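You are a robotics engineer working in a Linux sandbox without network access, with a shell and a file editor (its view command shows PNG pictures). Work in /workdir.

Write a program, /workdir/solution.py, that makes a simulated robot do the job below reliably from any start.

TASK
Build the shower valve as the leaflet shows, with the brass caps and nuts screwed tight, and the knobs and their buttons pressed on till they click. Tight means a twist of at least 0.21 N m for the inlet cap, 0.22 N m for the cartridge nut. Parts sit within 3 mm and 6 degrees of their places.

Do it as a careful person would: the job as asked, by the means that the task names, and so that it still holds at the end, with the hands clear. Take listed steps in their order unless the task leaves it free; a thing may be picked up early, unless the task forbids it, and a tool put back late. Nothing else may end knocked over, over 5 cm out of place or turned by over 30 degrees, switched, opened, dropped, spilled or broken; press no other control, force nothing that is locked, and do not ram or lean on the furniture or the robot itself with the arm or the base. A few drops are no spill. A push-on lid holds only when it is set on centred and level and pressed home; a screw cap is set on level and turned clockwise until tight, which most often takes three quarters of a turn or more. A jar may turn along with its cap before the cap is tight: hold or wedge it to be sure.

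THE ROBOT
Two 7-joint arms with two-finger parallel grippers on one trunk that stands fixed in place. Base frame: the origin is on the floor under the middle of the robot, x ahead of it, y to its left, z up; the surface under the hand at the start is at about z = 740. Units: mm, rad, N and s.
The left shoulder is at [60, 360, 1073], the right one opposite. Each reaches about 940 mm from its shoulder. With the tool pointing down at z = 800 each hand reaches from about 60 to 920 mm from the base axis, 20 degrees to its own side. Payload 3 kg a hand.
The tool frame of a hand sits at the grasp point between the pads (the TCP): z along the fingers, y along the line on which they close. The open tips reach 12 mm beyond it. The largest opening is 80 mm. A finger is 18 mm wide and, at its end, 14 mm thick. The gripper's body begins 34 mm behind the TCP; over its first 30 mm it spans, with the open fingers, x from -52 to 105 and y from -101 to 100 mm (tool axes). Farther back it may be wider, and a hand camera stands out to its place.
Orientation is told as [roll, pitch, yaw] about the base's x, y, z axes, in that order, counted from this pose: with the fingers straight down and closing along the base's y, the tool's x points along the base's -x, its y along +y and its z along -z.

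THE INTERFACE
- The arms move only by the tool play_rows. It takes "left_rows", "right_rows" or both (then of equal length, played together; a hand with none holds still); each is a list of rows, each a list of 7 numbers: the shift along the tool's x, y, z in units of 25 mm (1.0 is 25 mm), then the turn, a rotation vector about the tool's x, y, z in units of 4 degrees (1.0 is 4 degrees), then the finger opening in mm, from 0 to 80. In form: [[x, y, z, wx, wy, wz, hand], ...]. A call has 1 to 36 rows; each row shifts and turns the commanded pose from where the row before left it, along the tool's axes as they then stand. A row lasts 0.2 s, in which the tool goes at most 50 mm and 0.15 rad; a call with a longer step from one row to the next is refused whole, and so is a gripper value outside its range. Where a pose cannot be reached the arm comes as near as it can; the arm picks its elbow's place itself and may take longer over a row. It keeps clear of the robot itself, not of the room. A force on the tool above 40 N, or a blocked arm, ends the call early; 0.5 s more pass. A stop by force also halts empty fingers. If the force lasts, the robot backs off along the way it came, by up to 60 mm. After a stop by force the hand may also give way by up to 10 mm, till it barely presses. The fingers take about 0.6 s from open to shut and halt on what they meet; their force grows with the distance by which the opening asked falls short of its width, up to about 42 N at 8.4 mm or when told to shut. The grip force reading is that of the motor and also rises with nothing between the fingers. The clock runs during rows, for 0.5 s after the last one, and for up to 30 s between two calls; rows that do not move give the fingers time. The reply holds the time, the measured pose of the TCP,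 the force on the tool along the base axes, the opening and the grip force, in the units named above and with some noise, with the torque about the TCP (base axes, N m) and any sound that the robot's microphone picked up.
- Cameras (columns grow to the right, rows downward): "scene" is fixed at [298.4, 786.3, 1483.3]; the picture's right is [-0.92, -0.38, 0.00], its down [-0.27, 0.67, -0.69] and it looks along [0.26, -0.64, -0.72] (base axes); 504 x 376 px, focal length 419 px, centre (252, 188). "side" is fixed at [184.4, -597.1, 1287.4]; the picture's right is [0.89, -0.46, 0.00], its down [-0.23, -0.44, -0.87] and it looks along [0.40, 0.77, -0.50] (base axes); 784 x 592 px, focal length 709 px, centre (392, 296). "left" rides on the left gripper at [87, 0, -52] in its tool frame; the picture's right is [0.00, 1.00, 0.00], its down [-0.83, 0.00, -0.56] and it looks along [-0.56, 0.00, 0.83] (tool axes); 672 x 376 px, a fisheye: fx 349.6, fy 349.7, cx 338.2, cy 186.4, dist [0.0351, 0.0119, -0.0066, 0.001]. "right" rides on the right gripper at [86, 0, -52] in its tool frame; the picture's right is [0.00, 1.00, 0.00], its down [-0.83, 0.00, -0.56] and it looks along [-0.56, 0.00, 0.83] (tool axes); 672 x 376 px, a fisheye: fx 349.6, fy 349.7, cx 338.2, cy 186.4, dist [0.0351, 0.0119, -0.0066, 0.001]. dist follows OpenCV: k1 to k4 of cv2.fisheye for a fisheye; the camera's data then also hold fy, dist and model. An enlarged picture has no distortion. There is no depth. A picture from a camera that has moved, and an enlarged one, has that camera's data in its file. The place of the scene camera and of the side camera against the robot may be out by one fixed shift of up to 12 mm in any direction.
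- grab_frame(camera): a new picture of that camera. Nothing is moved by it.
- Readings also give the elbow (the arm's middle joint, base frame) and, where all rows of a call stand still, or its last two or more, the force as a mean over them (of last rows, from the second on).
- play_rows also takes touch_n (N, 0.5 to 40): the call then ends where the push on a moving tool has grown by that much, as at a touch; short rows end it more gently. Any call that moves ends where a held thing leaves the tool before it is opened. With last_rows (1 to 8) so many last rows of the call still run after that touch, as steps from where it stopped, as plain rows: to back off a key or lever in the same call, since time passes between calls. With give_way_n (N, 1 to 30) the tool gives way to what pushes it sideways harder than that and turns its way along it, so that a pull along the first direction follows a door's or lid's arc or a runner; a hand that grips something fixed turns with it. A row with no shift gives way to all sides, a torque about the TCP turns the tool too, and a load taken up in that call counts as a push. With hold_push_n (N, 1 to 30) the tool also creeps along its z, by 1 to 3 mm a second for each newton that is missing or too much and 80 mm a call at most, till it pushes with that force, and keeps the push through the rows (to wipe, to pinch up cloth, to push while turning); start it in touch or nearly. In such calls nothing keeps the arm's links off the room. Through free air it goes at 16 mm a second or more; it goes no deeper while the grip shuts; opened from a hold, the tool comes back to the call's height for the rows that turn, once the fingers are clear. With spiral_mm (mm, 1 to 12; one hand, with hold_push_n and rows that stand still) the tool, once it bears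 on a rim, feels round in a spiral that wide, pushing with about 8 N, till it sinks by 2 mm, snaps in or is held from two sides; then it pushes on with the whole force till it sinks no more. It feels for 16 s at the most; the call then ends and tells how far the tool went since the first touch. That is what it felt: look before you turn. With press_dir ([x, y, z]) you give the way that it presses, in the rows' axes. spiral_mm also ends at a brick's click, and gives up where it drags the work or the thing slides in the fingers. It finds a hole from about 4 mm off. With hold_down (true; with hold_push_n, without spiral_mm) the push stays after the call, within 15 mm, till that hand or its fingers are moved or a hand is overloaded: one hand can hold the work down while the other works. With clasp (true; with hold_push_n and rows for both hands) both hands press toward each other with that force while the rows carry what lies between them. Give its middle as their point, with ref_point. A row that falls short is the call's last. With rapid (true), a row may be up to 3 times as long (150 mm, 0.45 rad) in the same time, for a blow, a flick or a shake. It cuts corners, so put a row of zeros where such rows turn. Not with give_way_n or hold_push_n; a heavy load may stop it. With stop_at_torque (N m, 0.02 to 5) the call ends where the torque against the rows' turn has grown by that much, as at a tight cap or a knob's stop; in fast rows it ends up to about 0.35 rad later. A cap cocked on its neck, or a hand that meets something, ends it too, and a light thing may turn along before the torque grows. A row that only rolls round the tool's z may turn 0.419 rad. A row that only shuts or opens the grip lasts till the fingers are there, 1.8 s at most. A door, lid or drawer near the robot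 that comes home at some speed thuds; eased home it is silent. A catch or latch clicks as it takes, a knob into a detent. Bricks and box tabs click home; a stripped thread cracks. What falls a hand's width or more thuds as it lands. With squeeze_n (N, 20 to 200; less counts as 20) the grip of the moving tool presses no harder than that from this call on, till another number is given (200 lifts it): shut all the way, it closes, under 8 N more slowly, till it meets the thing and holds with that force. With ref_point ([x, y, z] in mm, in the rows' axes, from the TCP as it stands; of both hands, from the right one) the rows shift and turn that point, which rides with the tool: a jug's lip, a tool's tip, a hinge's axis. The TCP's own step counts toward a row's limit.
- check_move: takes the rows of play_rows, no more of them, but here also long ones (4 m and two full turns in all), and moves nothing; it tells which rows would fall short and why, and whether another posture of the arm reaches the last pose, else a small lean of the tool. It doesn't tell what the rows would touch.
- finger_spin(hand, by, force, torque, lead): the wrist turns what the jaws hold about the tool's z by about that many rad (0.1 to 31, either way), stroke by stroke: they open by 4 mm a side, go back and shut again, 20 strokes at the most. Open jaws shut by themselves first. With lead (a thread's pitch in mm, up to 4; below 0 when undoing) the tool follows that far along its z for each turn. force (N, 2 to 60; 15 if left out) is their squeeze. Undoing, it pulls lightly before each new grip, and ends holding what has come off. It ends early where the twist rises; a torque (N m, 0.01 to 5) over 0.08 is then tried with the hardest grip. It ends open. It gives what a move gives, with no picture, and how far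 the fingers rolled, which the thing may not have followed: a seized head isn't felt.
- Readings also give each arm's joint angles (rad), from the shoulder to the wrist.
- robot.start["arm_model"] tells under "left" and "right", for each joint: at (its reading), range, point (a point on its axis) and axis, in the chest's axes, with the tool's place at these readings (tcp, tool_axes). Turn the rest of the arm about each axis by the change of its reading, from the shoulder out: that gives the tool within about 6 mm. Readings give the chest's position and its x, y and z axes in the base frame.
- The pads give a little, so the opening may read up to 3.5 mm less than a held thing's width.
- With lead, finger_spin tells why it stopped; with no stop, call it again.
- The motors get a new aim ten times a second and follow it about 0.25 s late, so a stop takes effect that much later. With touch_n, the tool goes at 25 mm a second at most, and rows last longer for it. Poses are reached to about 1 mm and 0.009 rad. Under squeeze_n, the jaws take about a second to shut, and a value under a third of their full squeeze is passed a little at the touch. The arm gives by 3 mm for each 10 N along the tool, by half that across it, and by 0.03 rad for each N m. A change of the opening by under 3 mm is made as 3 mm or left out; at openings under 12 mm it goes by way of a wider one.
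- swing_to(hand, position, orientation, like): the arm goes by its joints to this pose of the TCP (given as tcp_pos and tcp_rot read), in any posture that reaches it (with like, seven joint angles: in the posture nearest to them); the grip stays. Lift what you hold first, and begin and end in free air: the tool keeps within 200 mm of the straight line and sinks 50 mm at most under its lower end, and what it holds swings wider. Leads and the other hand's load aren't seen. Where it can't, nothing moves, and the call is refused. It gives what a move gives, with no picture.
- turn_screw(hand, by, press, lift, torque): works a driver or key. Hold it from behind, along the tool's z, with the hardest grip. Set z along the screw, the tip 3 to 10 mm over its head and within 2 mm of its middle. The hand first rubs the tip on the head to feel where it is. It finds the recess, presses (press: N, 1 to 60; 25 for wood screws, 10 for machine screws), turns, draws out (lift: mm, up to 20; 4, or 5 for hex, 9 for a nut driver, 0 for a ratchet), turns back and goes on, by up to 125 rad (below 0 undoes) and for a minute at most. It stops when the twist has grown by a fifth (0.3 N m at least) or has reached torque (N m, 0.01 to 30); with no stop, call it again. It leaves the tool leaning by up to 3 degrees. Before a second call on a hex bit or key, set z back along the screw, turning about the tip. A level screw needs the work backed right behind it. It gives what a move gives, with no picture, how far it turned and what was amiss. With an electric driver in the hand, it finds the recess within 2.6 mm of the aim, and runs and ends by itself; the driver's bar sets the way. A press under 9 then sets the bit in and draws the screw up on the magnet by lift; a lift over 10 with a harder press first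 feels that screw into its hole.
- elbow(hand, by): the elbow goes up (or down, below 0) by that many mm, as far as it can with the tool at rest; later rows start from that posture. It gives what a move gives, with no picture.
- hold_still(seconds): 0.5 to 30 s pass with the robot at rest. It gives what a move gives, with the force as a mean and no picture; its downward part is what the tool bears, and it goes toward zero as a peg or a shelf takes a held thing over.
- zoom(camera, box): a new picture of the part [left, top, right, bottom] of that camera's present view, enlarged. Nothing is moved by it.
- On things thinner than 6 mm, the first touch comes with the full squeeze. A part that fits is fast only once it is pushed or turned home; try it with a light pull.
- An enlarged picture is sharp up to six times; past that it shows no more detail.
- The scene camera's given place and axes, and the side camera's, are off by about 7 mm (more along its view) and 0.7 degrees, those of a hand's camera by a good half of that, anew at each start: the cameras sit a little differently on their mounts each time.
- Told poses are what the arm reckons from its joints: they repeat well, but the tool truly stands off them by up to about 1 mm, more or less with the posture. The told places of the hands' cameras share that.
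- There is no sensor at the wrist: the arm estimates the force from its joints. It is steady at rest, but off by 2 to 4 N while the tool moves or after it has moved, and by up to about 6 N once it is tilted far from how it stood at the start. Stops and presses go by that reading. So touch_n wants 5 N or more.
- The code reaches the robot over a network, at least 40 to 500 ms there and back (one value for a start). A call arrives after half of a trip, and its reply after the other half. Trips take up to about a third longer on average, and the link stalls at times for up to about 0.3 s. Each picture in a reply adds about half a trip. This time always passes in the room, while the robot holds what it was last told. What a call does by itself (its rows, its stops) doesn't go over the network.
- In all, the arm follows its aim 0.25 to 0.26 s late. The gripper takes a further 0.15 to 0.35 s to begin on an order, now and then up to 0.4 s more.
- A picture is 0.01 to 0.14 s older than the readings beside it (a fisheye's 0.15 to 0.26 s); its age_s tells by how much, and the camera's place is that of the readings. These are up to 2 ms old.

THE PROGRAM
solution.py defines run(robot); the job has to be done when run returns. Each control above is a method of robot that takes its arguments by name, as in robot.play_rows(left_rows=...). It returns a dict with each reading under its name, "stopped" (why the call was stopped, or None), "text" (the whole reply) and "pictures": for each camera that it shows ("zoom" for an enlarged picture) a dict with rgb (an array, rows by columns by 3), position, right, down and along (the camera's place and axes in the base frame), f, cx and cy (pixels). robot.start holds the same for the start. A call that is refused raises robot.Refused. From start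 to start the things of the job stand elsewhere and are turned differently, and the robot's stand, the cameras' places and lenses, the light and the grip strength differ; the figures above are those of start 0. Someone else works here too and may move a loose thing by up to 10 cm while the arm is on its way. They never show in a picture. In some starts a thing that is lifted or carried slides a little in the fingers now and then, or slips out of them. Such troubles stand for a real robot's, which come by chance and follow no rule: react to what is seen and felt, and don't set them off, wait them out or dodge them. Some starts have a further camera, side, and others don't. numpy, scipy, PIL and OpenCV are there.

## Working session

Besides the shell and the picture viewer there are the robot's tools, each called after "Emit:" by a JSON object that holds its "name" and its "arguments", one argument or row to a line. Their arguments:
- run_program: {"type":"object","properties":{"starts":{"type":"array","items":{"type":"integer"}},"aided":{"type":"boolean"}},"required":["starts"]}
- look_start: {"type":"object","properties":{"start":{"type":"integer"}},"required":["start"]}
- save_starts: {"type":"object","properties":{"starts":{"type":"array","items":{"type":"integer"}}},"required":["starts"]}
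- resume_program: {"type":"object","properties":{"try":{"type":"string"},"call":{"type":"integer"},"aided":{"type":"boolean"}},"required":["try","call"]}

Start 0 reads:
clock: 0.0
left_tcp_pos: [486.5, 337.2, 1066.1]
left_tcp_rot: [0.0, -0.002, 0.002]
left_wrist_force: [0.0, 0.0, 0.0]
left_ft_torque: [0.0, 0.0, 0.0]
left_grip_width: 80.0
left_grasp_force: 0.0
left_joint angles: [0.031, -0.358, 0.021, 2.464, 0.009, 1.033, 0.047]
left_elbow: [26.0, 359.0, 1398.1]
right_tcp_pos: [556.1, -154.6, 1089.9]
right_tcp_rot: [0.0, -0.002, 0.0]
right_wrist_force: [0.0, 0.0, 0.0]
right_ft_torque: [0.0, 0.0, 0.0]
right_grip_width: 80.0
right_grasp_force: 0.0
right_joint angles: [0.297, -0.047, 0.094, 2.075, 0.005, 1.112, 0.389]
right_elbow: [121.9, -333.0, 1392.1]
chest position: [0.1, 0.2, 1072.9]
chest axes: [[1.0, 0.0, 0.0], [0.0, 1.0, 0.0], [0.0, 0.0, 1.0]]
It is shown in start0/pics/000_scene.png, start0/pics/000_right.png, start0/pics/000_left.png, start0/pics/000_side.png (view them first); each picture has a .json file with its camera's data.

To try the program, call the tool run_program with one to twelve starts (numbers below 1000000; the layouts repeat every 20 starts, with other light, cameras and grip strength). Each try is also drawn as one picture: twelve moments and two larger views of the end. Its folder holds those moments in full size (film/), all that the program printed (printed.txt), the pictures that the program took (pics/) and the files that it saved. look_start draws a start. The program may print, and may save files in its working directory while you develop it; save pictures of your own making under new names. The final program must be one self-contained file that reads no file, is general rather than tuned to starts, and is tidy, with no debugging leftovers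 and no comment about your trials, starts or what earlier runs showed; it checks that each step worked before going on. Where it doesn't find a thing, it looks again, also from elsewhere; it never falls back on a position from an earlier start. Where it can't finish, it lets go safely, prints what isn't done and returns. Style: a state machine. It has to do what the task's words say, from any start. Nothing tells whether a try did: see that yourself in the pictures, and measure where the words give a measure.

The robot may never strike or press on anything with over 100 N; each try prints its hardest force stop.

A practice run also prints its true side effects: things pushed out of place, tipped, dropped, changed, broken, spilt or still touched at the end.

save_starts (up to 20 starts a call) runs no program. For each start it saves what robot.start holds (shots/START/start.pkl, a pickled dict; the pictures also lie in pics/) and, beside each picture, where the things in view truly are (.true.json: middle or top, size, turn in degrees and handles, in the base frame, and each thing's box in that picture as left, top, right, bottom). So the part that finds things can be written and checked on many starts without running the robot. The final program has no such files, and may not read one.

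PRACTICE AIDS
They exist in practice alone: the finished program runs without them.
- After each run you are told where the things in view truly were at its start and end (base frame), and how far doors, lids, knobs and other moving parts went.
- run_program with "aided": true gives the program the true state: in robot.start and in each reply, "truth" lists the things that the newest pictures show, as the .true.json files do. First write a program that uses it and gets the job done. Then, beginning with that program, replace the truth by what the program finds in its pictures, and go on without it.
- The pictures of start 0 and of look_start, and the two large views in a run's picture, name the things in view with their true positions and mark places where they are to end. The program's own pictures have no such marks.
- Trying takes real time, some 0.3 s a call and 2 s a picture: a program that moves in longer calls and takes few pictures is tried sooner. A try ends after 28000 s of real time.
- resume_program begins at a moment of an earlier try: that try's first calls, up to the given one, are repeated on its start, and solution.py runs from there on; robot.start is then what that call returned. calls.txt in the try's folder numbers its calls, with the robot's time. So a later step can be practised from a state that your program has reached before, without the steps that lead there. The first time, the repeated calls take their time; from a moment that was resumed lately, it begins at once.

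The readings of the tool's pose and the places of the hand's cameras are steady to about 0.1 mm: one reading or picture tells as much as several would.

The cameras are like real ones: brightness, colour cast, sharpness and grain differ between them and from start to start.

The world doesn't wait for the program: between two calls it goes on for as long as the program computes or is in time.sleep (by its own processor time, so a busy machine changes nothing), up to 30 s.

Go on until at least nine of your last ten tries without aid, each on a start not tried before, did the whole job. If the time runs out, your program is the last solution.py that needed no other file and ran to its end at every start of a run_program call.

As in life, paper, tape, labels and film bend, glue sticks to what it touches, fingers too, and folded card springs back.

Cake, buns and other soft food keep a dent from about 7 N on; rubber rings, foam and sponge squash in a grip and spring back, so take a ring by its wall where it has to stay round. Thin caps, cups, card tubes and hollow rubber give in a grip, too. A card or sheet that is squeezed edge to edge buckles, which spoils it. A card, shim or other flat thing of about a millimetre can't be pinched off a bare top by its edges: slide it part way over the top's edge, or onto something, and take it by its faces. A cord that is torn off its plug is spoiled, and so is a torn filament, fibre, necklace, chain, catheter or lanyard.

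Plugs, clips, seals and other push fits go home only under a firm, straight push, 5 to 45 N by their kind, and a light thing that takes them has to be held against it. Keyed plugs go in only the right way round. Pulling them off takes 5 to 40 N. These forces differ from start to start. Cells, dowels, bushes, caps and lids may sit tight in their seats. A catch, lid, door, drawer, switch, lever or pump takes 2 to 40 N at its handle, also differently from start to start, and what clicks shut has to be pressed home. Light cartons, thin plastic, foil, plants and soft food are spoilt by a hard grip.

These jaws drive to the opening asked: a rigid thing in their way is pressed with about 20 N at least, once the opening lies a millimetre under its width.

```bash
cd /workdir; ls -laR . | head -60; cat start0/pics/*.json | head -150
```

```text
.:
total 16
drwxr-xr-x  4 agent agent 4096 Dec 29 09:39 .
drwxr-xr-x 22 root  root  4096 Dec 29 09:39 ..
drwxr-xr-x  2 agent agent 4096 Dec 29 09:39 pics
drwxr-xr-x  3 agent agent 4096 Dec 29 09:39 start0

./pics:
total 8
drwxr-xr-x 2 agent agent 4096 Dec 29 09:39 .
drwxr-xr-x 4 agent agent 4096 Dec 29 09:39 ..

./start0:
total 12
drwxr-xr-x 3 agent agent 4096 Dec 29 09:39 .
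drwxr-xr-x 4 agent agent 4096 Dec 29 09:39 ..
drwxr-xr-x 2 agent agent 4096 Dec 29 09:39 pics

./start0/pics:
total 1692
drwxr-xr-x 2 agent agent   4096 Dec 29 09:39 .
drwxr-xr-x 3 agent agent   4096 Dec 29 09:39 ..
-rw-r--r-- 1 agent agent    266 Jan  1  1970 000_left.json
-rw-r--r-- 1 agent agent 349022 Jan  1  1970 000_left.png
-rw-r--r-- 1 agent agent    270 Jan  1  1970 000_right.json
-rw-r--r-- 1 agent agent 407757 Jan  1  1970 000_right.png
-rw-r--r-- 1 agent agent    197 Jan  1  1970 000_scene.json
-rw-r--r-- 1 agent agent 307347 Jan  1  1970 000_scene.png
-rw-r--r-- 1 agent agent    197 Jan  1  1970 000_side.json
-rw-r--r-- 1 agent agent 631257 Jan  1  1970 000_side.png
{"position": [398.7, 337.0, 1116.1], "right": [-0.0025, 1.0, -0.0006], "down": [0.8265, 0.0023, 0.563], "along": [0.563, 0.001, -0.8265], "f": 349.6, "cx": 338.2, "cy": 186.4, "fy": 349.7, "dist": [0.0351, 0.0119, -0.0066, 0.001], "model": "fisheye", "age_s": 0.214}{"position": [470.1, -154.9, 1141.1], "right": [-0.0006, 1.0, -0.0002], "down": [0.8269, 0.0007, 0.5623], "along": [0.5623, 0.0001, -0.8269], "f": 349.6, "cx": 338.2, "cy": 186.4, "fy": 349.7, "dist": [0.0351, 0.0119, -0.0066, 0.001], "model": "fisheye", "age_s": 0.184}{"position": [298.4, 786.3, 1483.3], "right": [-0.9249, -0.3801, 0.0], "down": [-0.2742, 0.6671, -0.6927], "along": [0.2633, -0.6407, -0.7212], "f": 418.7, "cx": 252.0, "cy": 188.0, "age_s": 0.062}{"position": [184.4, -597.1, 1287.4], "right": [0.8875, -0.4607, 0.0], "down": [-0.2292, -0.4415, -0.8675], "along": [0.3997, 0.7699, -0.4974], "f": 709.1, "cx": 392.0, "cy": 296.0, "age_s": 0.076}
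```

View /workdir/start0/pics/000_scene.png

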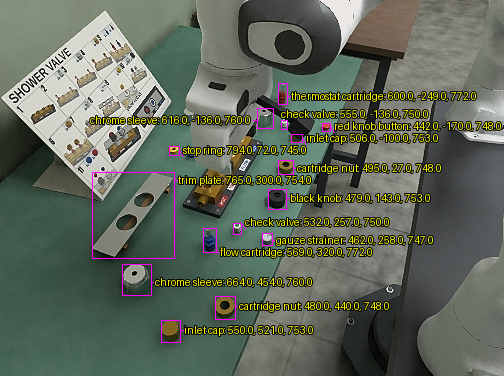

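View /workdir/start0/pics/000_side.png

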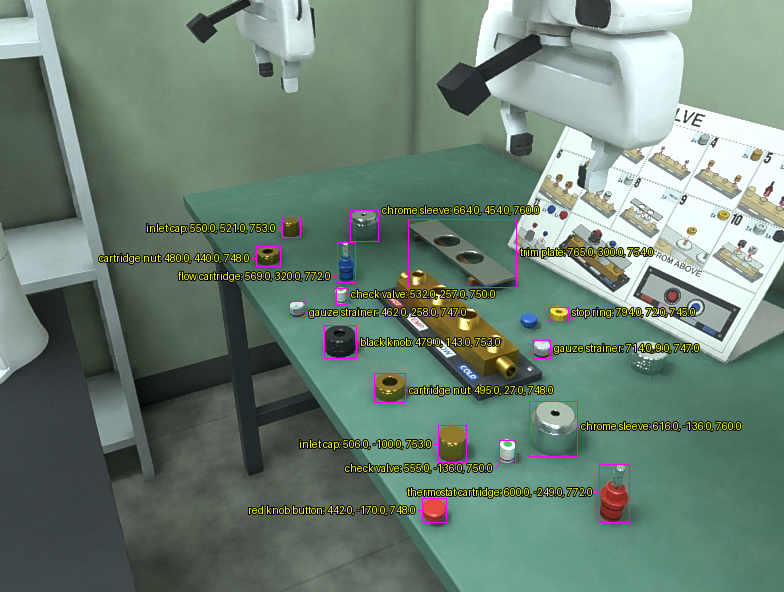

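View /workdir/start0/pics/000_right.png

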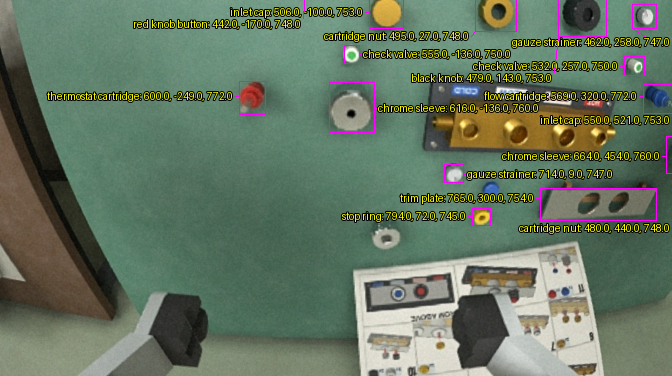

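View /workdir/start0/pics/000_left.png

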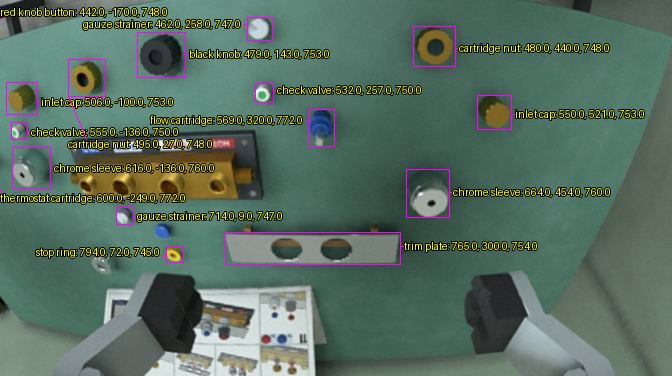

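Emit:
{"name": "save_starts", "arguments": {
  "starts": [0,1,2,3,4,5,6,7,8,9,10,11,12,13,14,15,16,17,18,19]
}}

```text
shots/0: start.pkl, pics/000_scene.true.json, pics/000_right.true.json, pics/000_left.true.json, pics/000_side.true.json
shots/1: start.pkl, pics/000_scene.true.json, pics/000_right.true.json, pics/000_left.true.json, pics/000_side.true.json
shots/2: start.pkl, pics/000_scene.true.json, pics/000_right.true.json, pics/000_left.true.json, pics/000_side.true.json
shots/3: start.pkl, pics/000_scene.true.json, pics/000_right.true.json, pics/000_left.true.json, pics/000_side.true.json
shots/4: start.pkl, pics/000_scene.true.json, pics/000_right.true.json, pics/000_left.true.json, pics/000_side.true.json
shots/5: start.pkl, pics/000_scene.true.json, pics/000_right.true.json, pics/000_left.true.json, pics/000_side.true.json
shots/6: start.pkl, pics/000_scene.true.json, pics/000_right.true.json, pics/000_left.true.json, pics/000_side.true.json
shots/7: start.pkl, pics/000_scene.true.json, pics/000_right.true.json, pics/000_left.true.json, pics/000_side.true.json
shots/8: start.pkl, pics/000_scene.true.json, pics/000_right.true.json, pics/000_left.true.json, pics/000_side.true.json
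shots/9: start.pkl, pics/000_scene.true.json, pics/000_right.true.json, pics/000_left.true.json, pics/000_side.true.json
shots/10: start.pkl, pics/000_scene.true.json, pics/000_right.true.json, pics/000_left.true.json, pics/000_side.true.json
shots/11: start.pkl, pics/000_scene.true.json, pics/000_right.true.json, pics/000_left.true.json, pics/000_side.true.json
shots/12: start.pkl, pics/000_scene.true.json, pics/000_right.true.json, pics/000_left.true.json, pics/000_side.true.json
shots/13: start.pkl, pics/000_scene.true.json, pics/000_right.true.json, pics/000_left.true.json, pics/000_side.true.json
shots/14: start.pkl, pics/000_scene.true.json, pics/000_right.true.json, pics/000_left.true.json, pics/000_side.true.json
shots/15: start.pkl, pics/000_scene.true.json, pics/000_right.true.json, pics/000_left.true.json, pics/000_side.true.json
shots/16: start.pkl, pics/000_scene.true.json, pics/000_right.true.json, pics/000_left.true.json, pics/000_side.true.json
shots/17: start.pkl, pics/000_scene.true.json, pics/000_right.true.json, pics/000_left.true.json, pics/000_side.true.json
shots/18: start.pkl, pics/000_scene.true.json, pics/000_right.true.json, pics/000_left.true.json, pics/000_side.true.json
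shots/19: start.pkl, pics/000_scene.true.json, pics/000_right.true.json, pics/000_left.true.json, pics/000_side.true.json
```

```bash
cd /workdir; nproc; free -g; python3 -V; python3 -c "import cv2,scipy,numpy;print(cv2.__version__,scipy.__version__,numpy.__version__)"; pip list 2>/dev/null; which gcc g++ cc
```

```text
2
               total        used        free      shared  buff/cache   available
Mem:               3           0           3           0           0           3
Swap:              0           0           0
Python 3.13.15
4.12.0 1.16.1 2.3.5which: no gcc in (/usr/local/sbin:/usr/local/bin:/usr/sbin:/usr/bin:/sbin:/bin)
which: no g++ in (/usr/local/sbin:/usr/local/bin:/usr/sbin:/usr/bin:/sbin:/bin)
which: no cc in (/usr/local/sbin:/usr/local/bin:/usr/sbin:/usr/bin:/sbin:/bin)
```

```bash
cd /workdir; cat shots/0/pics/000_side.true.json; echo; python3 -c "
import pickle
s=pickle.load(open('shots/0/start.pkl','rb'))
for k,v in s.items():
    if k=='pictures':
        for c,p in v.items(): print(c,{a:(b if a!='rgb' else b.shape) for a,b in p.items()})
    else: print(k,v)
"
```

```text
{"time_s": 0.0, "things": [{"name": "check valve", "centre": [532.0, 257.0, 750.0], "size": [16.0, 16.0, 21.0], "yaw": 148.0, "tilt": 0, "foot_top_z": [740.0, 761.0], "box": [336, 288, 347, 304]}, {"name": "gauze strainer", "centre": [462.0, 258.0, 747.0], "size": [22.0, 22.0, 15.0], "yaw": -50.0, "tilt": 0, "foot_top_z": [740.0, 755.0], "box": [289, 301, 305, 317]}, {"name": "check valve", "centre": [555.0, -136.0, 750.0], "size": [16.0, 16.0, 21.0], "yaw": 63.0, "tilt": 0, "foot_top_z": [740.0, 761.0], "box": [499, 440, 515, 463]}, {"name": "gauze strainer", "centre": [714.0, 9.0, 747.0], "size": [22.0, 22.0, 15.0], "yaw": 98.0, "tilt": 0, "foot_top_z": [740.0, 755.0],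 "box": [533, 340, 550, 358]}, {"name": "thermostat cartridge", "centre": [600.0, -249.0, 772.0], "size": [27.0, 27.0, 64.0], "yaw": -31.0, "tilt": 0, "foot_top_z": [740.0, 804.0], "box": [599, 464, 629, 522]}, {"name": "chrome sleeve", "centre": [664.0, 454.0, 760.0], "size": [50.0, 50.0, 40.0], "yaw": -147.0, "tilt": 0, "foot_top_z": [740.0, 780.0], "box": [350, 210, 378, 241]}, {"name": "flow cartridge", "centre": [569.0, 320.0, 772.0], "size": [27.0, 27.0, 64.0], "yaw": -35.0, "tilt": 0, "foot_top_z": [740.0, 804.0], "box": [337, 242, 355, 282]}, {"name": "chrome sleeve", "centre": [616.0, -136.0, 760.0], "size": [50.0, 50.0, 40.0], "yaw": -145.0, "tilt": 0, "foot_top_z": [740.0, 780.0], "box": [529, 401, 577, 456]}, {"name": "trim plate", "centre": [765.0, 300.0, 754.0], "size": [248.0, 58.0, 5.0], "yaw": -90.0, "tilt": 0, "foot_top_z": [752.0, 757.0], "box": [408, 219, 516, 287]}, {"name": "stop ring", "centre": [794.0, 72.0, 745.0], "size": [26.0, 26.0, 10.0], "yaw": 35.0, "tilt": 0, "foot_top_z": [740.0, 749.0], "box": [549, 307, 568, 321]}, {"name": "inlet cap", "centre": [550.0, 521.0, 753.0], "size": [31.0, 31.0, 27.0], "yaw": -122.0, "tilt": 0, "foot_top_z": [740.0, 767.0], "box": [282, 217, 300, 237]}, {"name": "inlet cap", "centre": [506.0, -100.0, 753.0], "size": [31.0, 31.0, 27.0], "yaw": -151.0, "tilt": 0, "foot_top_z": [740.0, 767.0], "box": [438, 425, 466, 462]}, {"name": "cartridge nut", "centre": [480.0, 440.0, 748.0], "size": [38.0, 38.0, 17.0], "yaw": -156.0, "tilt": 0, "foot_top_z": [740.0, 757.0], "box": [256, 246, 280, 266]}, {"name": "black knob", "centre": [479.0, 143.0, 753.0], "size": [42.0, 42.0, 26.0], "yaw": 158.0, "tilt": 0, "foot_top_z": [740.0, 766.0], "box": [324, 325, 356, 358]}, {"name": "red knob button", "centre": [442.0, -170.0,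 748.0], "size": [24.0, 24.0, 15.0], "yaw": -152.0, "tilt": 0, "foot_top_z": [740.0, 755.0], "box": [422, 498, 446, 522]}, {"name": "cartridge nut", "centre": [495.0, 27.0, 748.0], "size": [38.0, 38.0, 17.0], "yaw": -140.0, "tilt": 0, "foot_top_z": [740.0, 757.0], "box": [374, 373, 405, 402]}]}
stopped None
text clock: 0.0
left_tcp_pos: [486.5, 337.2, 1066.1]
left_tcp_rot: [0.0, -0.002, 0.002]
left_wrist_force: [0.0, 0.0, 0.0]
left_ft_torque: [0.0, 0.0, 0.0]
left_grip_width: 80.0
left_grasp_force: 0.0
left_joint angles: [0.031, -0.358, 0.021, 2.464, 0.009, 1.033, 0.047]
left_elbow: [26.0, 359.0, 1398.1]
right_tcp_pos: [556.1, -154.6, 1089.9]
right_tcp_rot: [0.0, -0.002, 0.0]
right_wrist_force: [0.0, 0.0, 0.0]
right_ft_torque: [0.0, 0.0, 0.0]
right_grip_width: 80.0
right_grasp_force: 0.0
right_joint angles: [0.297, -0.047, 0.094, 2.075, 0.005, 1.112, 0.389]
right_elbow: [121.9, -333.0, 1392.1]
chest position: [0.1, 0.2, 1072.9]
chest axes: [[1.0, 0.0, 0.0], [0.0, 1.0, 0.0], [0.0, 0.0, 1.0]]
clock 0.0
left_tcp_pos [486.5, 337.2, 1066.1]
left_tcp_rot [0.0, -0.002, 0.002]
left_wrist_force [0.0, 0.0, 0.0]
left_ft_torque [0.0, 0.0, 0.0]
left_grip_width 80.0
left_grasp_force 0.0
left_joint angles [0.031, -0.358, 0.021, 2.464, 0.009, 1.033, 0.047]
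left_elbow [26.0, 359.0, 1398.1]
right_tcp_pos [556.1, -154.6, 1089.9]
right_tcp_rot [0.0, -0.002, 0.0]
right_wrist_force [0.0, 0.0, 0.0]
right_ft_torque [0.0, 0.0, 0.0]
right_grip_width 80.0
right_grasp_force 0.0
right_joint angles [0.297, -0.047, 0.094, 2.075, 0.005, 1.112, 0.389]
right_elbow [121.9, -333.0, 1392.1]
chest position [0.1, 0.2, 1072.9]
chest axes [[1.0, 0.0, 0.0], [0.0, 1.0, 0.0], [0.0, 0.0, 1.0]]
scene {'position': array([ 298.4,  786.3, 1483.3]), 'right': array([-0.9249, -0.3801,  0.    ]), 'down': array([-0.2742,  0.6671, -0.6927]), 'along': array([ 0.2633, -0.6407, -0.7212]), 'f': 418.7, 'cx': 252.0, 'cy': 188.0, 'age_s': 0.062, 'rgb': (376, 504, 3)}
right {'position': array([ 470.1, -154.9, 1141.1]), 'right': array([-6.e-04,  1.e+00, -2.e-04]), 'down': array([8.269e-01, 7.000e-04, 5.623e-01]), 'along': array([ 5.623e-01,  1.000e-04, -8.269e-01]), 'f': 349.6, 'cx': 338.2, 'cy': 186.4, 'fy': 349.7, 'dist': array([ 0.0351,  0.0119, -0.0066,  0.001 ]), 'model': 'fisheye', 'age_s': 0.184, 'rgb': (376, 672, 3)}
left {'position': array([ 398.7,  337. , 1116.1]), 'right': array([-2.5e-03,  1.0e+00, -6.0e-04]), 'down': array([0.8265, 0.0023, 0.563 ]), 'along': array([ 0.563 ,  0.001 , -0.8265]), 'f': 349.6, 'cx': 338.2, 'cy': 186.4, 'fy': 349.7, 'dist': array([ 0.0351,  0.0119, -0.0066,  0.001 ]), 'model': 'fisheye', 'age_s': 0.214, 'rgb': (376, 672, 3)}
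side {'position': array([ 184.4, -597.1, 1287.4]), 'right': array([ 0.8875, -0.4607,  0.    ]), 'down': array([-0.2292, -0.4415, -0.8675]), 'along': array([ 0.3997,  0.7699, -0.4974]), 'f': 709.1, 'cx': 392.0, 'cy': 296.0, 'age_s': 0.076, 'rgb': (592, 784, 3)}
arm_model {'left': {'at': [0.03107, -0.35832, 0.02112, 2.46423, 0.00855, 1.03393, 0.04782], 'range': [[-2.86234, 2.86234], [-1.72788, 1.72788], [-2.86234, 2.86234], [0.10472, 3.03687], [-2.86234, 2.86234], [-0.57596, 3.12414], [-3.64774, 2.07694]], 'point': [[60.0, 360.0, 0.0], [60.0, 360.0, 0.0], [-50.7, 363.4, 295.9], [26.4, 359.3, 324.9], [398.4, 341.3, 200.0], [398.4, 341.3, 200.0], [486.4, 337.2, 93.1]], 'axis': [[0.0, 0.0, -1.0], [0.0311, 0.9995, 0.0], [0.3505, -0.0109, -0.9365], [0.0508, 0.9987, 0.0074], [-0.8593, 0.04, 0.51], [0.0465, 0.9989, 0.0001], [-0.0016, 0.0, 1.0]], 'slides': [False, False, False, False, False, False, False], 'tcp': [486.6, 337.2, -6.9], 'tool_axes': [[-1.0, -0.0014, -0.0016], [-0.0014, 1.0, 0.0], [0.0016, 0.0, -1.0]]}, 'right': {'at': [0.29688, -0.04677, 0.09407, 2.0752, 0.00524, 1.11177, 0.38903], 'range': [[-2.86234, 2.86234], [-1.72788, 1.72788], [-2.86234, 2.86234], [0.10472, 3.03687], [-2.86234, 2.86234], [-0.57596, 3.12414], [-3.64774, 2.07694]], 'point': [[60.0, -360.0, 0.0], [60.0, -360.0, 0.0], [45.9, -364.3, 315.7], [122.1, -332.9, 319.5], [474.4, -188.2, 223.8], [474.4, -188.2, 223.8], [556.0, -154.8, 116.9]], 'axis': [[0.0, 0.0, 1.0], [-0.2925, 0.9563, 0.0], [-0.0447, -0.0137, 0.9989], [-0.3809, 0.9246, -0.0044], [0.8301, 0.3399, -0.442], [-0.3788, 0.9255, 0.0003], [0.0009, 0.0008, -1.0]], 'slides': [False, False, False, False, False, False, False], 'tcp': [556.1, -154.7, 16.9], 'tool_axes': [[-1.0, 0.0006, -0.0009], [0.0006, 1.0, 0.0008], [0.0009, 0.0008, -1.0]]}}
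```

```bash
cd /workdir; ls shots/0/pics; python3 -c "
from PIL import Image
W=Image.new('RGB',(784*2,592*2))
import itertools
for b in range(5):
    for i in range(4):
        W.paste(Image.open(f'shots/{b*4+i}/pics/000_side.png'),((i%2)*784,(i//2)*592))
    W.save(f'pics/side_{b}.png')
"
```

```text
000_left.json
000_left.png
000_left.true.json
000_right.json
000_right.png
000_right.true.json
000_scene.json
000_scene.png
000_scene.true.json
000_side.json
000_side.png
000_side.true.json
```

```bash
cd /workdir; python3 -c "
import json,glob,pickle
for s in range(20):
    T={}
    for f in glob.glob(f'shots/{s}/pics/*.true.json'):
        for t in json.load(open(f))['things']:
            T[(t['name'],tuple(t.get('centre',t.get('top',[]))))]=t
    st=pickle.load(open(f'shots/{s}/start.pkl','rb'))
    print('==',s,len(T),st['left_tcp_pos'],st['right_tcp_pos'],st['chest position'], st['pictures']['scene']['position'], st['pictures']['side']['position'])
    if s<2:
      for k in sorted(T): print('  ',{a:b for a,b in T[k].items() if a!='box'})
    else: print('   ',sorted(set(k[0] for k in T)))
"
```

```text
== 0 16 [486.5, 337.2, 1066.1] [556.1, -154.6, 1089.9] [0.1, 0.2, 1072.9] [ 298.4  786.3 1483.3] [ 184.4 -597.1 1287.4]
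   {'name': 'black knob', 'centre': [479.0, 143.0, 753.0], 'size': [42.0, 42.0, 26.0], 'yaw': 158.0, 'tilt': 0, 'foot_top_z': [740.0, 766.0]}
   {'name': 'cartridge nut', 'centre': [480.0, 440.0, 748.0], 'size': [38.0, 38.0, 17.0], 'yaw': -156.0, 'tilt': 0, 'foot_top_z': [740.0, 757.0]}
   {'name': 'cartridge nut', 'centre': [495.0, 27.0, 748.0], 'size': [38.0, 38.0, 17.0], 'yaw': -140.0, 'tilt': 0, 'foot_top_z': [740.0, 757.0]}
   {'name': 'check valve', 'centre': [532.0, 257.0, 750.0], 'size': [16.0, 16.0, 21.0], 'yaw': 148.0, 'tilt': 0, 'foot_top_z': [740.0, 761.0]}
   {'name': 'check valve', 'centre': [555.0, -136.0, 750.0], 'size': [16.0, 16.0, 21.0], 'yaw': 63.0, 'tilt': 0, 'foot_top_z': [740.0, 761.0]}
   {'name': 'chrome sleeve', 'centre': [616.0, -136.0, 760.0], 'size': [50.0, 50.0, 40.0], 'yaw': -145.0, 'tilt': 0, 'foot_top_z': [740.0, 780.0]}
   {'name': 'chrome sleeve', 'centre': [664.0, 454.0, 760.0], 'size': [50.0, 50.0, 40.0], 'yaw': -147.0, 'tilt': 0, 'foot_top_z': [740.0, 780.0]}
   {'name': 'flow cartridge', 'centre': [569.0, 320.0, 772.0], 'size': [27.0, 27.0, 64.0], 'yaw': -35.0, 'tilt': 0, 'foot_top_z': [740.0, 804.0]}
   {'name': 'gauze strainer', 'centre': [462.0, 258.0, 747.0], 'size': [22.0, 22.0, 15.0], 'yaw': -50.0, 'tilt': 0, 'foot_top_z': [740.0, 755.0]}
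   {'name': 'gauze strainer', 'centre': [714.0, 9.0, 747.0], 'size': [22.0, 22.0, 15.0], 'yaw': 98.0, 'tilt': 0, 'foot_top_z': [740.0, 755.0]}
   {'name': 'inlet cap', 'centre': [506.0, -100.0, 753.0], 'size': [31.0, 31.0, 27.0], 'yaw': -151.0, 'tilt': 0, 'foot_top_z': [740.0, 767.0]}
   {'name': 'inlet cap', 'centre': [550.0, 521.0, 753.0], 'size': [31.0, 31.0, 27.0], 'yaw': -122.0, 'tilt': 0, 'foot_top_z': [740.0, 767.0]}
   {'name': 'red knob button', 'centre': [442.0, -170.0, 748.0], 'size': [24.0, 24.0, 15.0], 'yaw': -152.0, 'tilt': 0, 'foot_top_z': [740.0, 755.0]}
   {'name': 'stop ring', 'centre': [794.0, 72.0, 745.0], 'size': [26.0, 26.0, 10.0], 'yaw': 35.0, 'tilt': 0, 'foot_top_z': [740.0, 749.0]}
   {'name': 'thermostat cartridge', 'centre': [600.0, -249.0, 772.0], 'size': [27.0, 27.0, 64.0], 'yaw': -31.0, 'tilt': 0, 'foot_top_z': [740.0, 804.0]}
   {'name': 'trim plate', 'centre': [765.0, 300.0, 754.0], 'size': [248.0, 58.0, 5.0], 'yaw': -90.0, 'tilt': 0, 'foot_top_z': [752.0, 757.0]}
== 1 16 [479.6, 210.0, 1028.4] [512.3, -101.3, 1034.3] [-0.0, 0.0, 1072.9] [ 836.9  429.7 1587.8] [ 119.3 -774.7 1115.1]
   {'name': 'black knob', 'centre': [526.0, 163.0, 753.0], 'size': [42.0, 42.0, 26.0], 'yaw': -6.0, 'tilt': 0, 'foot_top_z': [740.0, 766.0]}
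   {'name': 'cartridge nut', 'centre': [340.0, 0.0, 748.0], 'size': [38.0, 38.0, 17.0], 'yaw': 6.0, 'tilt': 0, 'foot_top_z': [740.0, 757.0]}
   {'name': 'cartridge nut', 'centre': [578.0, -212.0, 748.0], 'size': [38.0, 38.0, 17.0], 'yaw': -107.0, 'tilt': 0, 'foot_top_z': [740.0, 757.0]}
   {'name': 'check valve', 'centre': [417.0, -254.0, 750.0], 'size': [16.0, 16.0, 21.0], 'yaw': 114.0, 'tilt': 0, 'foot_top_z': [740.0, 761.0]}
   {'name': 'check valve', 'centre': [552.0, 359.0, 750.0], 'size': [16.0, 16.0, 21.0], 'yaw': -109.0, 'tilt': 0, 'foot_top_z': [740.0, 761.0]}
   {'name': 'chrome sleeve', 'centre': [427.0, 205.0, 760.0], 'size': [50.0, 50.0, 40.0], 'yaw': 53.0, 'tilt': 0, 'foot_top_z': [740.0, 780.0]}
   {'name': 'chrome sleeve', 'centre': [469.0, -358.0, 760.0], 'size': [50.0, 50.0, 40.0], 'yaw': -172.0, 'tilt': 0, 'foot_top_z': [740.0, 780.0]}
   {'name': 'flow cartridge', 'centre': [624.0, 37.0, 772.0], 'size': [27.0, 27.0, 64.0], 'yaw': 92.0, 'tilt': 0, 'foot_top_z': [740.0, 804.0]}
   {'name': 'gauze strainer', 'centre': [419.0, 411.0, 747.0], 'size': [22.0, 22.0, 15.0], 'yaw': 30.0, 'tilt': 0, 'foot_top_z': [740.0, 755.0]}
   {'name': 'gauze strainer', 'centre': [582.0, -144.0, 747.0], 'size': [22.0, 22.0, 15.0], 'yaw': -61.0, 'tilt': 0, 'foot_top_z': [740.0, 755.0]}
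   {'name': 'inlet cap', 'centre': [355.0, -57.0, 753.0], 'size': [31.0, 31.0, 27.0], 'yaw': -169.0, 'tilt': 0, 'foot_top_z': [740.0, 767.0]}
   {'name': 'inlet cap', 'centre': [358.0, 130.0, 753.0], 'size': [31.0, 31.0, 27.0], 'yaw': 93.0, 'tilt': 0, 'foot_top_z': [740.0, 767.0]}
   {'name': 'red knob button', 'centre': [347.0, -322.0, 748.0], 'size': [24.0, 24.0, 15.0], 'yaw': -130.0, 'tilt': 0, 'foot_top_z': [740.0, 755.0]}
   {'name': 'stop ring', 'centre': [346.0, -245.0, 745.0], 'size': [26.0, 26.0, 10.0], 'yaw': -19.0, 'tilt': 0, 'foot_top_z': [740.0, 749.0]}
   {'name': 'thermostat cartridge', 'centre': [634.0, -177.0, 772.0], 'size': [27.0, 27.0, 64.0], 'yaw': 103.0, 'tilt': 0, 'foot_top_z': [740.0, 804.0]}
   {'name': 'trim plate', 'centre': [615.0, 200.0, 754.0], 'size': [248.0, 58.0, 5.0], 'yaw': -90.0, 'tilt': 0, 'foot_top_z': [752.0, 757.0]}
== 2 16 [488.6, 236.5, 1007.0] [519.7, -180.6, 1104.2] [0.0, -0.0, 1073.0] [ 220.3 -778.9 1387.2] [   68.4 -1518.9  1554.9]
    ['black knob', 'cartridge nut', 'check valve', 'chrome sleeve', 'flow cartridge', 'gauze strainer', 'inlet cap', 'red knob button', 'stop ring', 'thermostat cartridge', 'trim plate']
== 3 16 [494.2, 435.8, 1012.1] [408.7, -36.6, 1078.3] [0.0, -0.1, 1072.9] [ 126.1 -584.9 1527.1] [ 250.2  861.7 1140.7]
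    ['black knob', 'cartridge nut', 'check valve', 'chrome sleeve', 'flow cartridge', 'gauze strainer', 'inlet cap', 'red knob button', 'stop ring', 'thermostat cartridge', 'trim plate']
== 4 16 [552.6, 304.3, 1027.9] [581.0, -211.0, 1017.7] [-0.1, -0.1, 1073.0] [  23.7  664.7 1507.8] [ 334.3 -778.  1285.7]
    ['black knob', 'cartridge nut', 'check valve', 'chrome sleeve', 'flow cartridge', 'gauze strainer', 'inlet cap', 'red knob button', 'stop ring', 'thermostat cartridge', 'trim plate']
== 5 16 [557.5, 274.3, 1021.9] [571.5, -221.6, 1061.3] [0.1, -0.0, 1073.0] [ 331.5  930.7 1429.4] [  51.8 -583.8 1306.2]
    ['black knob', 'cartridge nut', 'check valve', 'chrome sleeve', 'flow cartridge', 'gauze strainer', 'inlet cap', 'red knob button', 'stop ring', 'thermostat cartridge', 'trim plate']
== 6 16 [487.5, 320.3, 1054.2] [676.5, -166.5, 1085.1] [0.1, 0.2, 1072.8] [ 441.3 -689.1 1614.3] [  -11.9 -1216.2  1122.6]
    ['black knob', 'cartridge nut', 'check valve', 'chrome sleeve', 'flow cartridge', 'gauze strainer', 'inlet cap', 'red knob button', 'stop ring', 'thermostat cartridge', 'trim plate']
== 7 16 [487.7, 401.4, 1045.4] [408.6, -36.4, 1058.5] [0.1, 0.1, 1073.1] [ 204.1 -626.4 1381.4] [ 209.1  976.3 1203.5]
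    ['black knob', 'cartridge nut', 'check valve', 'chrome sleeve', 'flow cartridge', 'gauze strainer', 'inlet cap', 'red knob button', 'stop ring', 'thermostat cartridge', 'trim plate']
== 8 16 [533.5, 248.3, 1097.2] [615.7, -194.9, 1028.9] [-0.0, -0.1, 1073.1] [ 237.5 -663.2 1447.5] [  278.7 -1182.1  1129.5]
    ['black knob', 'cartridge nut', 'check valve', 'chrome sleeve', 'flow cartridge', 'gauze strainer', 'inlet cap', 'red knob button', 'stop ring', 'thermostat cartridge', 'trim plate']
== 9 16 [477.7, 229.8, 1107.9] [613.8, -248.2, 1039.4] [0.0, 0.0, 1073.1] [ 917.   329.4 1650.6] [ 294.   798.4 1186.4]
    ['black knob', 'cartridge nut', 'check valve', 'chrome sleeve', 'flow cartridge', 'gauze strainer', 'inlet cap', 'red knob button', 'stop ring', 'thermostat cartridge', 'trim plate']
== 10 16 [580.2, 245.1, 1015.9] [534.0, -214.6, 1017.4] [-0.1, -0.1, 1073.0] [ 146.6 -727.2 1526.7] [ -106.8 -1524.7  1542.8]
    ['black knob', 'cartridge nut', 'check valve', 'chrome sleeve', 'flow cartridge', 'gauze strainer', 'inlet cap', 'red knob button', 'stop ring', 'thermostat cartridge', 'trim plate']
== 11 16 [587.9, 235.2, 1067.2] [616.8, -278.1, 1064.8] [-0.0, 0.1, 1073.0] [ 169.2 -678.3 1517.8] [ 320.7  810.2 1135.1]
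    ['black knob', 'cartridge nut', 'check valve', 'chrome sleeve', 'flow cartridge', 'gauze strainer', 'inlet cap', 'red knob button', 'stop ring', 'thermostat cartridge', 'trim plate']
== 12 16 [524.9, 248.1, 1044.5] [577.1, -295.9, 1055.1] [-0.1, 0.1, 1073.2] [  39.7 -770.4 1454. ] [  -98.8 -1248.7  1130.5]
    ['black knob', 'cartridge nut', 'check valve', 'chrome sleeve', 'flow cartridge', 'gauze strainer', 'inlet cap', 'red knob button', 'stop ring', 'thermostat cartridge', 'trim plate']
== 13 16 [466.2, 290.3, 1051.5] [409.2, -34.9, 1105.4] [0.1, -0.1, 1073.0] [ 833.5  648.2 1600.3] [  85.4  852.5 1181.7]
    ['black knob', 'cartridge nut', 'check valve', 'chrome sleeve', 'flow cartridge', 'gauze strainer', 'inlet cap', 'red knob button', 'stop ring', 'thermostat cartridge', 'trim plate']
== 14 16 [490.0, 302.2, 1092.0] [630.4, -218.6, 1002.9] [-0.2, 0.1, 1073.0] [ 105.7  539.4 1476.2] [ 169.1 -831.7 1078.5]
    ['black knob', 'cartridge nut', 'check valve', 'chrome sleeve', 'flow cartridge', 'gauze strainer', 'inlet cap', 'red knob button', 'stop ring', 'thermostat cartridge', 'trim plate']
== 15 16 [546.8, 408.8, 1090.8] [408.2, -46.9, 1100.7] [-0.0, -0.0, 1072.9] [  87.7 -557.6 1410.6] [   2.7  723.7 1241.3]
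    ['black knob', 'cartridge nut', 'check valve', 'chrome sleeve', 'flow cartridge', 'gauze strainer', 'inlet cap', 'red knob button', 'stop ring', 'thermostat cartridge', 'trim plate']
== 16 16 [567.7, 341.7, 1040.8] [535.2, -138.3, 1066.5] [-0.2, -0.0, 1073.1] [ 134.8 -788.  1678.1] [ 206.8 -693.3 1078.6]
    ['black knob', 'cartridge nut', 'check valve', 'chrome sleeve', 'flow cartridge', 'gauze strainer', 'inlet cap', 'red knob button', 'stop ring', 'thermostat cartridge', 'trim plate']
== 17 16 [521.1, 281.3, 1030.5] [619.5, -134.5, 1008.5] [-0.0, -0.1, 1072.7] [ 255.6 -573.4 1475.3] [   84.9 -1061.   1165.3]
    ['black knob', 'cartridge nut', 'check valve', 'chrome sleeve', 'flow cartridge', 'gauze strainer', 'inlet cap', 'red knob button', 'stop ring', 'thermostat cartridge', 'trim plate']
== 18 16 [549.3, 171.0, 1071.1] [524.0, -318.7, 1042.4] [-0.1, -0.1, 1073.0] [ 815.8 -911.1 1751. ] [ 363.4 -865.8 1133.2]
    ['black knob', 'cartridge nut', 'check valve', 'chrome sleeve', 'flow cartridge', 'gauze strainer', 'inlet cap', 'red knob button', 'stop ring', 'thermostat cartridge', 'trim plate']
== 19 16 [531.5, 264.9, 1031.9] [522.5, -161.0, 1035.5] [-0.0, 0.1, 1072.9] [ 399.3 -690.  1499.3] [ 313.7  787.9 1080.5]
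    ['black knob', 'cartridge nut', 'check valve', 'chrome sleeve', 'flow cartridge', 'gauze strainer', 'inlet cap', 'red knob button', 'stop ring', 'thermostat cartridge', 'trim plate']
```

View /workdir/pics/side_0.png

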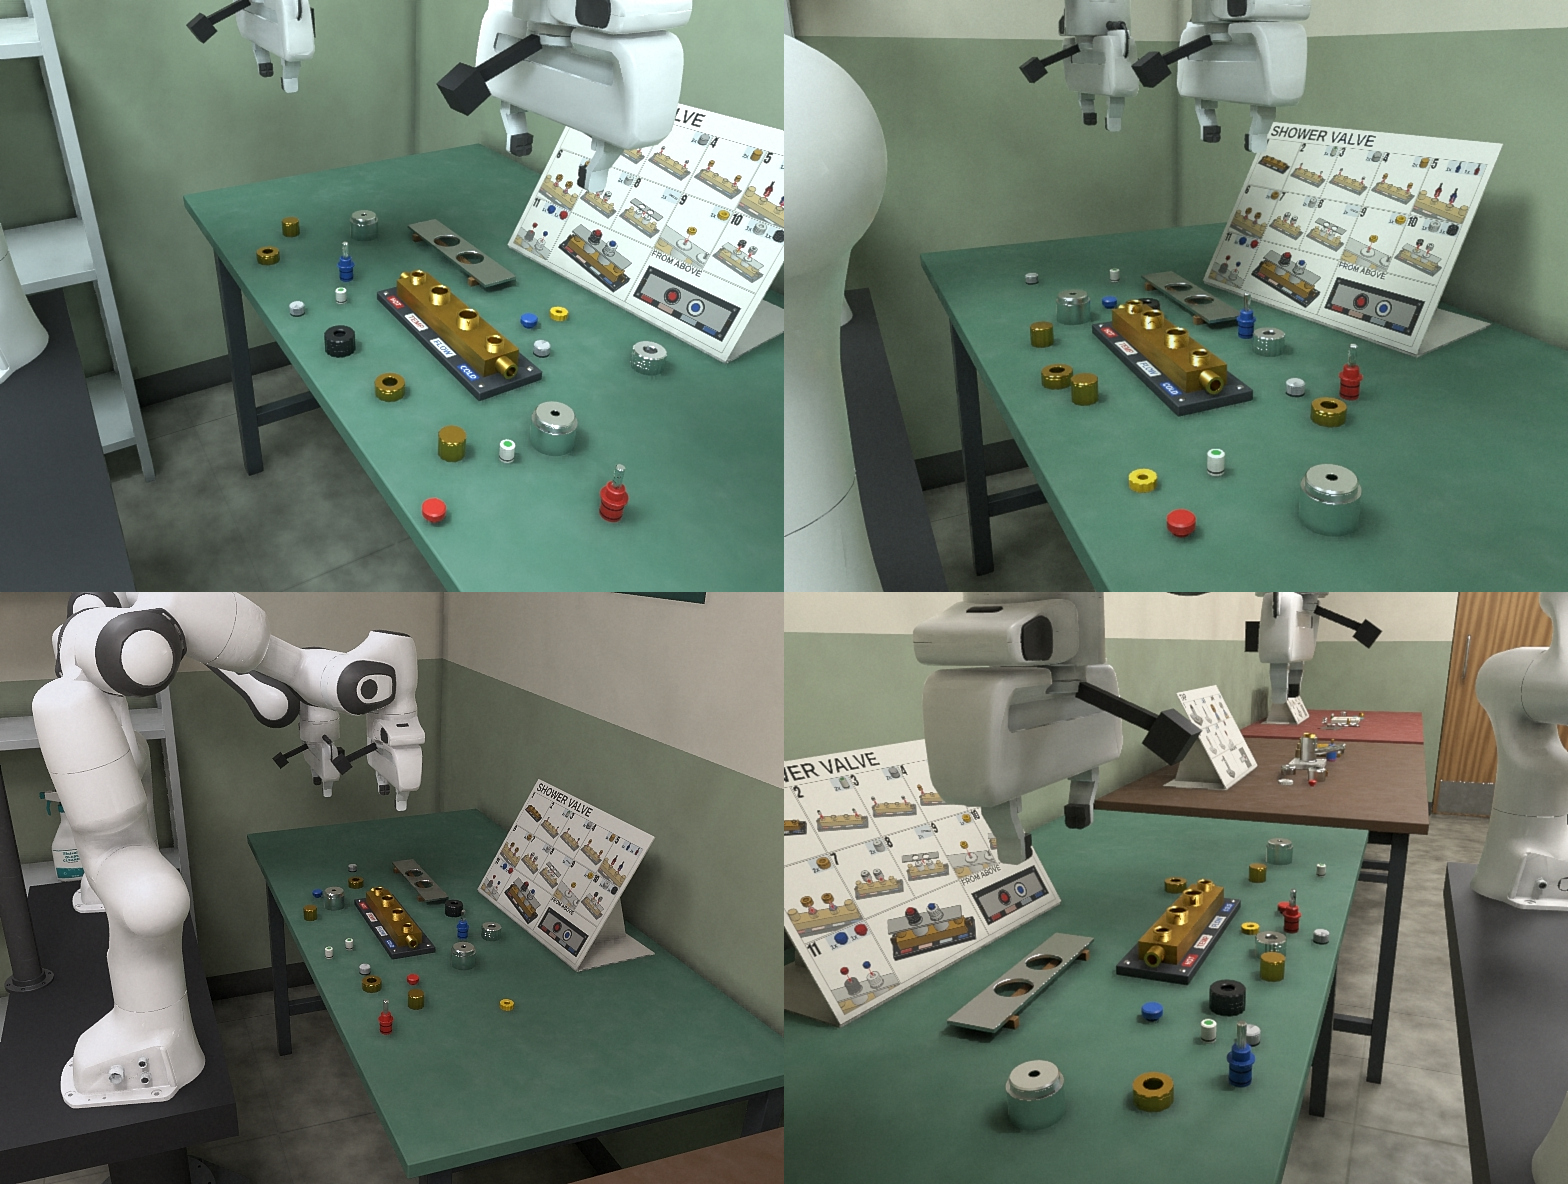

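```bash
cd /workdir; cat > solution.py <<'E'
import numpy as np
from PIL import Image
def run(robot):
    print([a for a in dir(robot) if not a.startswith('_')])
    print(robot.start.get('truth'))
    boxes=[(410,90,730,370),(470,125,600,225),(590,125,720,225),(440,180,570,280),(560,180,690,280),(415,220,545,320),(530,245,660,345)]
    for i,b in enumerate(boxes):
        r=robot.zoom(camera='side',box=list(b))
        p=r['pictures']['zoom']
        print(r['text'],{k:(v if k!='rgb' else v.shape) for k,v in p.items()})
        Image.fromarray(p['rgb']).save(f'z{i}.png')
E
```

```text
(no output)
```

Emit:
{"name": "run_program", "arguments": {
  "starts": [1],
  "aided": true
}}

```text
start 1: the program ran to its end; ended at 2 s after 7 calls; force stops 0; side effects: none; picture: runs/002_start1/film.png
truly, at the start (base frame, mm): check valve middle [552.0, 359.0, 750.0], turned -109.0 degrees; gauze strainer middle [419.0, 411.0, 747.0], turned 30.0 degrees; check valve middle [417.0, -254.0, 750.0], turned 114.0 degrees; gauze strainer middle [582.0, -144.0, 747.0], turned -61.0 degrees; thermostat cartridge middle [634.0, -177.0, 772.0], turned 103.0 degrees; chrome sleeve middle [427.0, 205.0, 760.0], turned 53.0 degrees; flow cartridge middle [624.0, 37.0, 772.0], turned 92.0 degrees; chrome sleeve middle [469.0, -358.0, 760.0], turned -172.0 degrees; trim plate middle [615.0, 200.0, 754.0], turned -90.0 degrees; stop ring middle [346.0, -245.0, 745.0], turned -19.0 degrees; inlet cap middle [358.0, 130.0, 753.0], turned 93.0 degrees; inlet cap middle [355.0, -57.0, 753.0], turned -169.0 degrees; cartridge nut middle [340.0, 0.0, 748.0], turned 6.0 degrees; black knob middle [526.0, 163.0, 753.0], turned -6.0 degrees; red knob button middle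 [347.0, -322.0, 748.0], turned -130.0 degrees; cartridge nut middle [578.0, -212.0, 748.0], turned -107.0 degrees
truly, at the end (base frame, mm): check valve middle [552.0, 359.0, 750.0], turned -109.0 degrees; gauze strainer middle [419.0, 411.0, 747.0], turned 30.0 degrees; check valve middle [417.0, -254.0, 750.0], turned 114.0 degrees; gauze strainer middle [582.0, -144.0, 747.0], turned -61.0 degrees; thermostat cartridge middle [634.0, -177.0, 772.0], turned 103.0 degrees; chrome sleeve middle [427.0, 205.0, 760.0], turned 53.0 degrees; flow cartridge middle [624.0, 37.0, 772.0], turned 92.0 degrees; chrome sleeve middle [469.0, -358.0, 760.0], turned -172.0 degrees; trim plate middle [615.0, 200.0, 754.0], turned -90.0 degrees; stop ring middle [346.0, -245.0, 745.0], turned -19.0 degrees; inlet cap middle [358.0, 130.0, 753.0], turned 93.0 degrees; inlet cap middle [355.0, -57.0, 753.0], turned -169.0 degrees; cartridge nut middle [340.0, 0.0, 748.0], turned 6.0 degrees; black knob middle [526.0, 163.0, 753.0], turned -6.0 degrees; red knob button middle [347.0, -322.0, 748.0], turned -130.0 degrees; cartridge nut middle [578.0, -212.0, 748.0], turned -107.0 degrees
e': [42.0, 42.0, 26.0], 'yaw': -6.0, 'tilt': 0, 'foot_top_z': [740.0, 766.0]}, {'name': 'red knob button', 'centre': [347.0, -322.0, 748.0], 'size': [24.0, 24.0, 15.0], 'yaw': -130.0, 'tilt': 0, 'foot_top_z': [740.0, 755.0]}, {'name': 'cartridge nut', 'centre': [578.0, -212.0, 748.0], 'size': [38.0, 38.0, 17.0], 'yaw': -107.0, 'tilt': 0, 'foot_top_z': [740.0, 757.0]}]
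2.11 times; it has an f, cx and cy of its own {'position': array([ 119.3, -774.7, 1115.1]), 'right': array([ 0.9015, -0.4328,  0.    ]), 'down': array([-0.1355, -0.2821, -0.9498]), 'along': array([ 0.4111,  0.8562, -0.3129]), 'f': 1539.7, 'cx': 15.7, 'cy': 435.5, 'age_s': 0.119, 'rgb': (592, 784, 3)}
5.92 times; it has an f, cx and cy of its own {'position': array([ 119.3, -774.7, 1115.1]), 'right': array([ 0.9015, -0.4328,  0.    ]), 'down': array([-0.1355, -0.2821, -0.9498]), 'along': array([ 0.4111,  0.8562, -0.3129]), 'f': 4311.1, 'cx': -454.6, 'cy': 1012.3, 'age_s': 0.109, 'rgb': (592, 784, 3)}
5.92 times; it has an f, cx and cy of its own {'position': array([ 119.3, -774.7, 1115.1]), 'right': array([ 0.9015, -0.4328,  0.    ]), 'down': array([-0.1355, -0.2821, -0.9498]), 'along': array([ 0.4111,  0.8562, -0.3129]), 'f': 4311.1, 'cx': -1165.0, 'cy': 1012.3, 'age_s': 0.133, 'rgb': (592, 784, 3)}
5.92 times; it has an f, cx and cy of its own {'position': array([ 119.3, -774.7, 1115.1]), 'right': array([ 0.9015, -0.4328,  0.    ]), 'down': array([-0.1355, -0.2821, -0.9498]), 'along': array([ 0.4111,  0.8562, -0.3129]), 'f': 4311.1, 'cx': -277.0, 'cy': 686.7, 'age_s': 0.133, 'rgb': (592, 784, 3)}
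5.92 times; it has an f, cx and cy of its own {'position': array([ 119.3, -774.7, 1115.1]), 'right': array([ 0.9015, -0.4328,  0.    ]), 'down': array([-0.1355, -0.2821, -0.9498]), 'along': array([ 0.4111,  0.8562, -0.3129]), 'f': 4311.1, 'cx': -987.4, 'cy': 686.7, 'age_s': 0.123, 'rgb': (592, 784, 3)}
5.92 times; it has an f, cx and cy of its own {'position': array([ 119.3, -774.7, 1115.1]), 'right': array([ 0.9015, -0.4328,  0.    ]), 'down': array([-0.1355, -0.2821, -0.9498]), 'along': array([ 0.4111,  0.8562, -0.3129]), 'f': 4311.1, 'cx': -129.0, 'cy': 449.9, 'age_s': 0.103, 'rgb': (592, 784, 3)}
5.92 times; it has an f, cx and cy of its own {'position': array([ 119.3, -774.7, 1115.1]), 'right': array([ 0.9015, -0.4328,  0.    ]), 'down': array([-0.1355, -0.2821, -0.9498]), 'along': array([ 0.4111,  0.8562, -0.3129]), 'f': 4311.1, 'cx': -809.8, 'cy': 301.9, 'age_s': 0.103, 'rgb': (592, 784, 3)}
```

```bash
cd /workdir; ls -R runs/002_start1 | head -50; cat runs/002_start1/printed.txt | cut -c1-400 | head -3; cat runs/002_start1/calls.txt
```

```text
runs/002_start1:
calls.txt
film
film.png
pics
printed.txt
solution.py
z0.png
z1.png
z2.png
z3.png
z4.png
z5.png
z6.png

runs/002_start1/film:
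00_0s.png
01_0s.png
02_0s.png
03_0s.png
04_0s.png
05_0s.png
06_2s.png
07_2s.png
08_2s.png
09_2s.png
10_2s.png
11_2s.png

runs/002_start1/pics:
000_left.json
000_left.png
000_right.json
000_right.png
000_scene.json
000_scene.png
000_side.json
000_side.png
001_zoom.json
001_zoom.png
002_zoom.json
002_zoom.png
003_zoom.json
003_zoom.png
004_zoom.json
004_zoom.png
005_zoom.json
005_zoom.png
006_zoom.json
006_zoom.png
['Refused', 'start']
[{'name': 'check valve', 'centre': [552.0, 359.0, 750.0], 'size': [16.0, 16.0, 21.0], 'yaw': -109.0, 'tilt': 0, 'foot_top_z': [740.0, 761.0]}, {'name': 'gauze strainer', 'centre': [419.0, 411.0, 747.0], 'size': [22.0, 22.0, 15.0], 'yaw': 30.0, 'tilt': 0, 'foot_top_z': [740.0, 755.0]}, {'name': 'check valve', 'centre': [417.0, -254.0, 750.0], 'size': [16.0, 16.0, 21.0], 'yaw': 114.0, 'tilt': 0, 'fo
2.11 times; it has an f, cx and cy of its own {'position': array([ 119.3, -774.7, 1115.1]), 'right': array([ 0.9015, -0.4328,  0.    ]), 'down': array([-0.1355, -0.2821, -0.9498]), 'along': array([ 0.4111,  0.8562, -0.3129]), 'f': 1539.7, 'cx': 15.7, 'cy': 435.5, 'age_s': 0.119, 'rgb': (592, 784, 3)}
1 0.1 s zoom
2 0.5 s zoom
3 0.9 s zoom
4 1.3 s zoom
5 1.6 s zoom
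6 2.0 s zoom
7 2.4 s zoom
```

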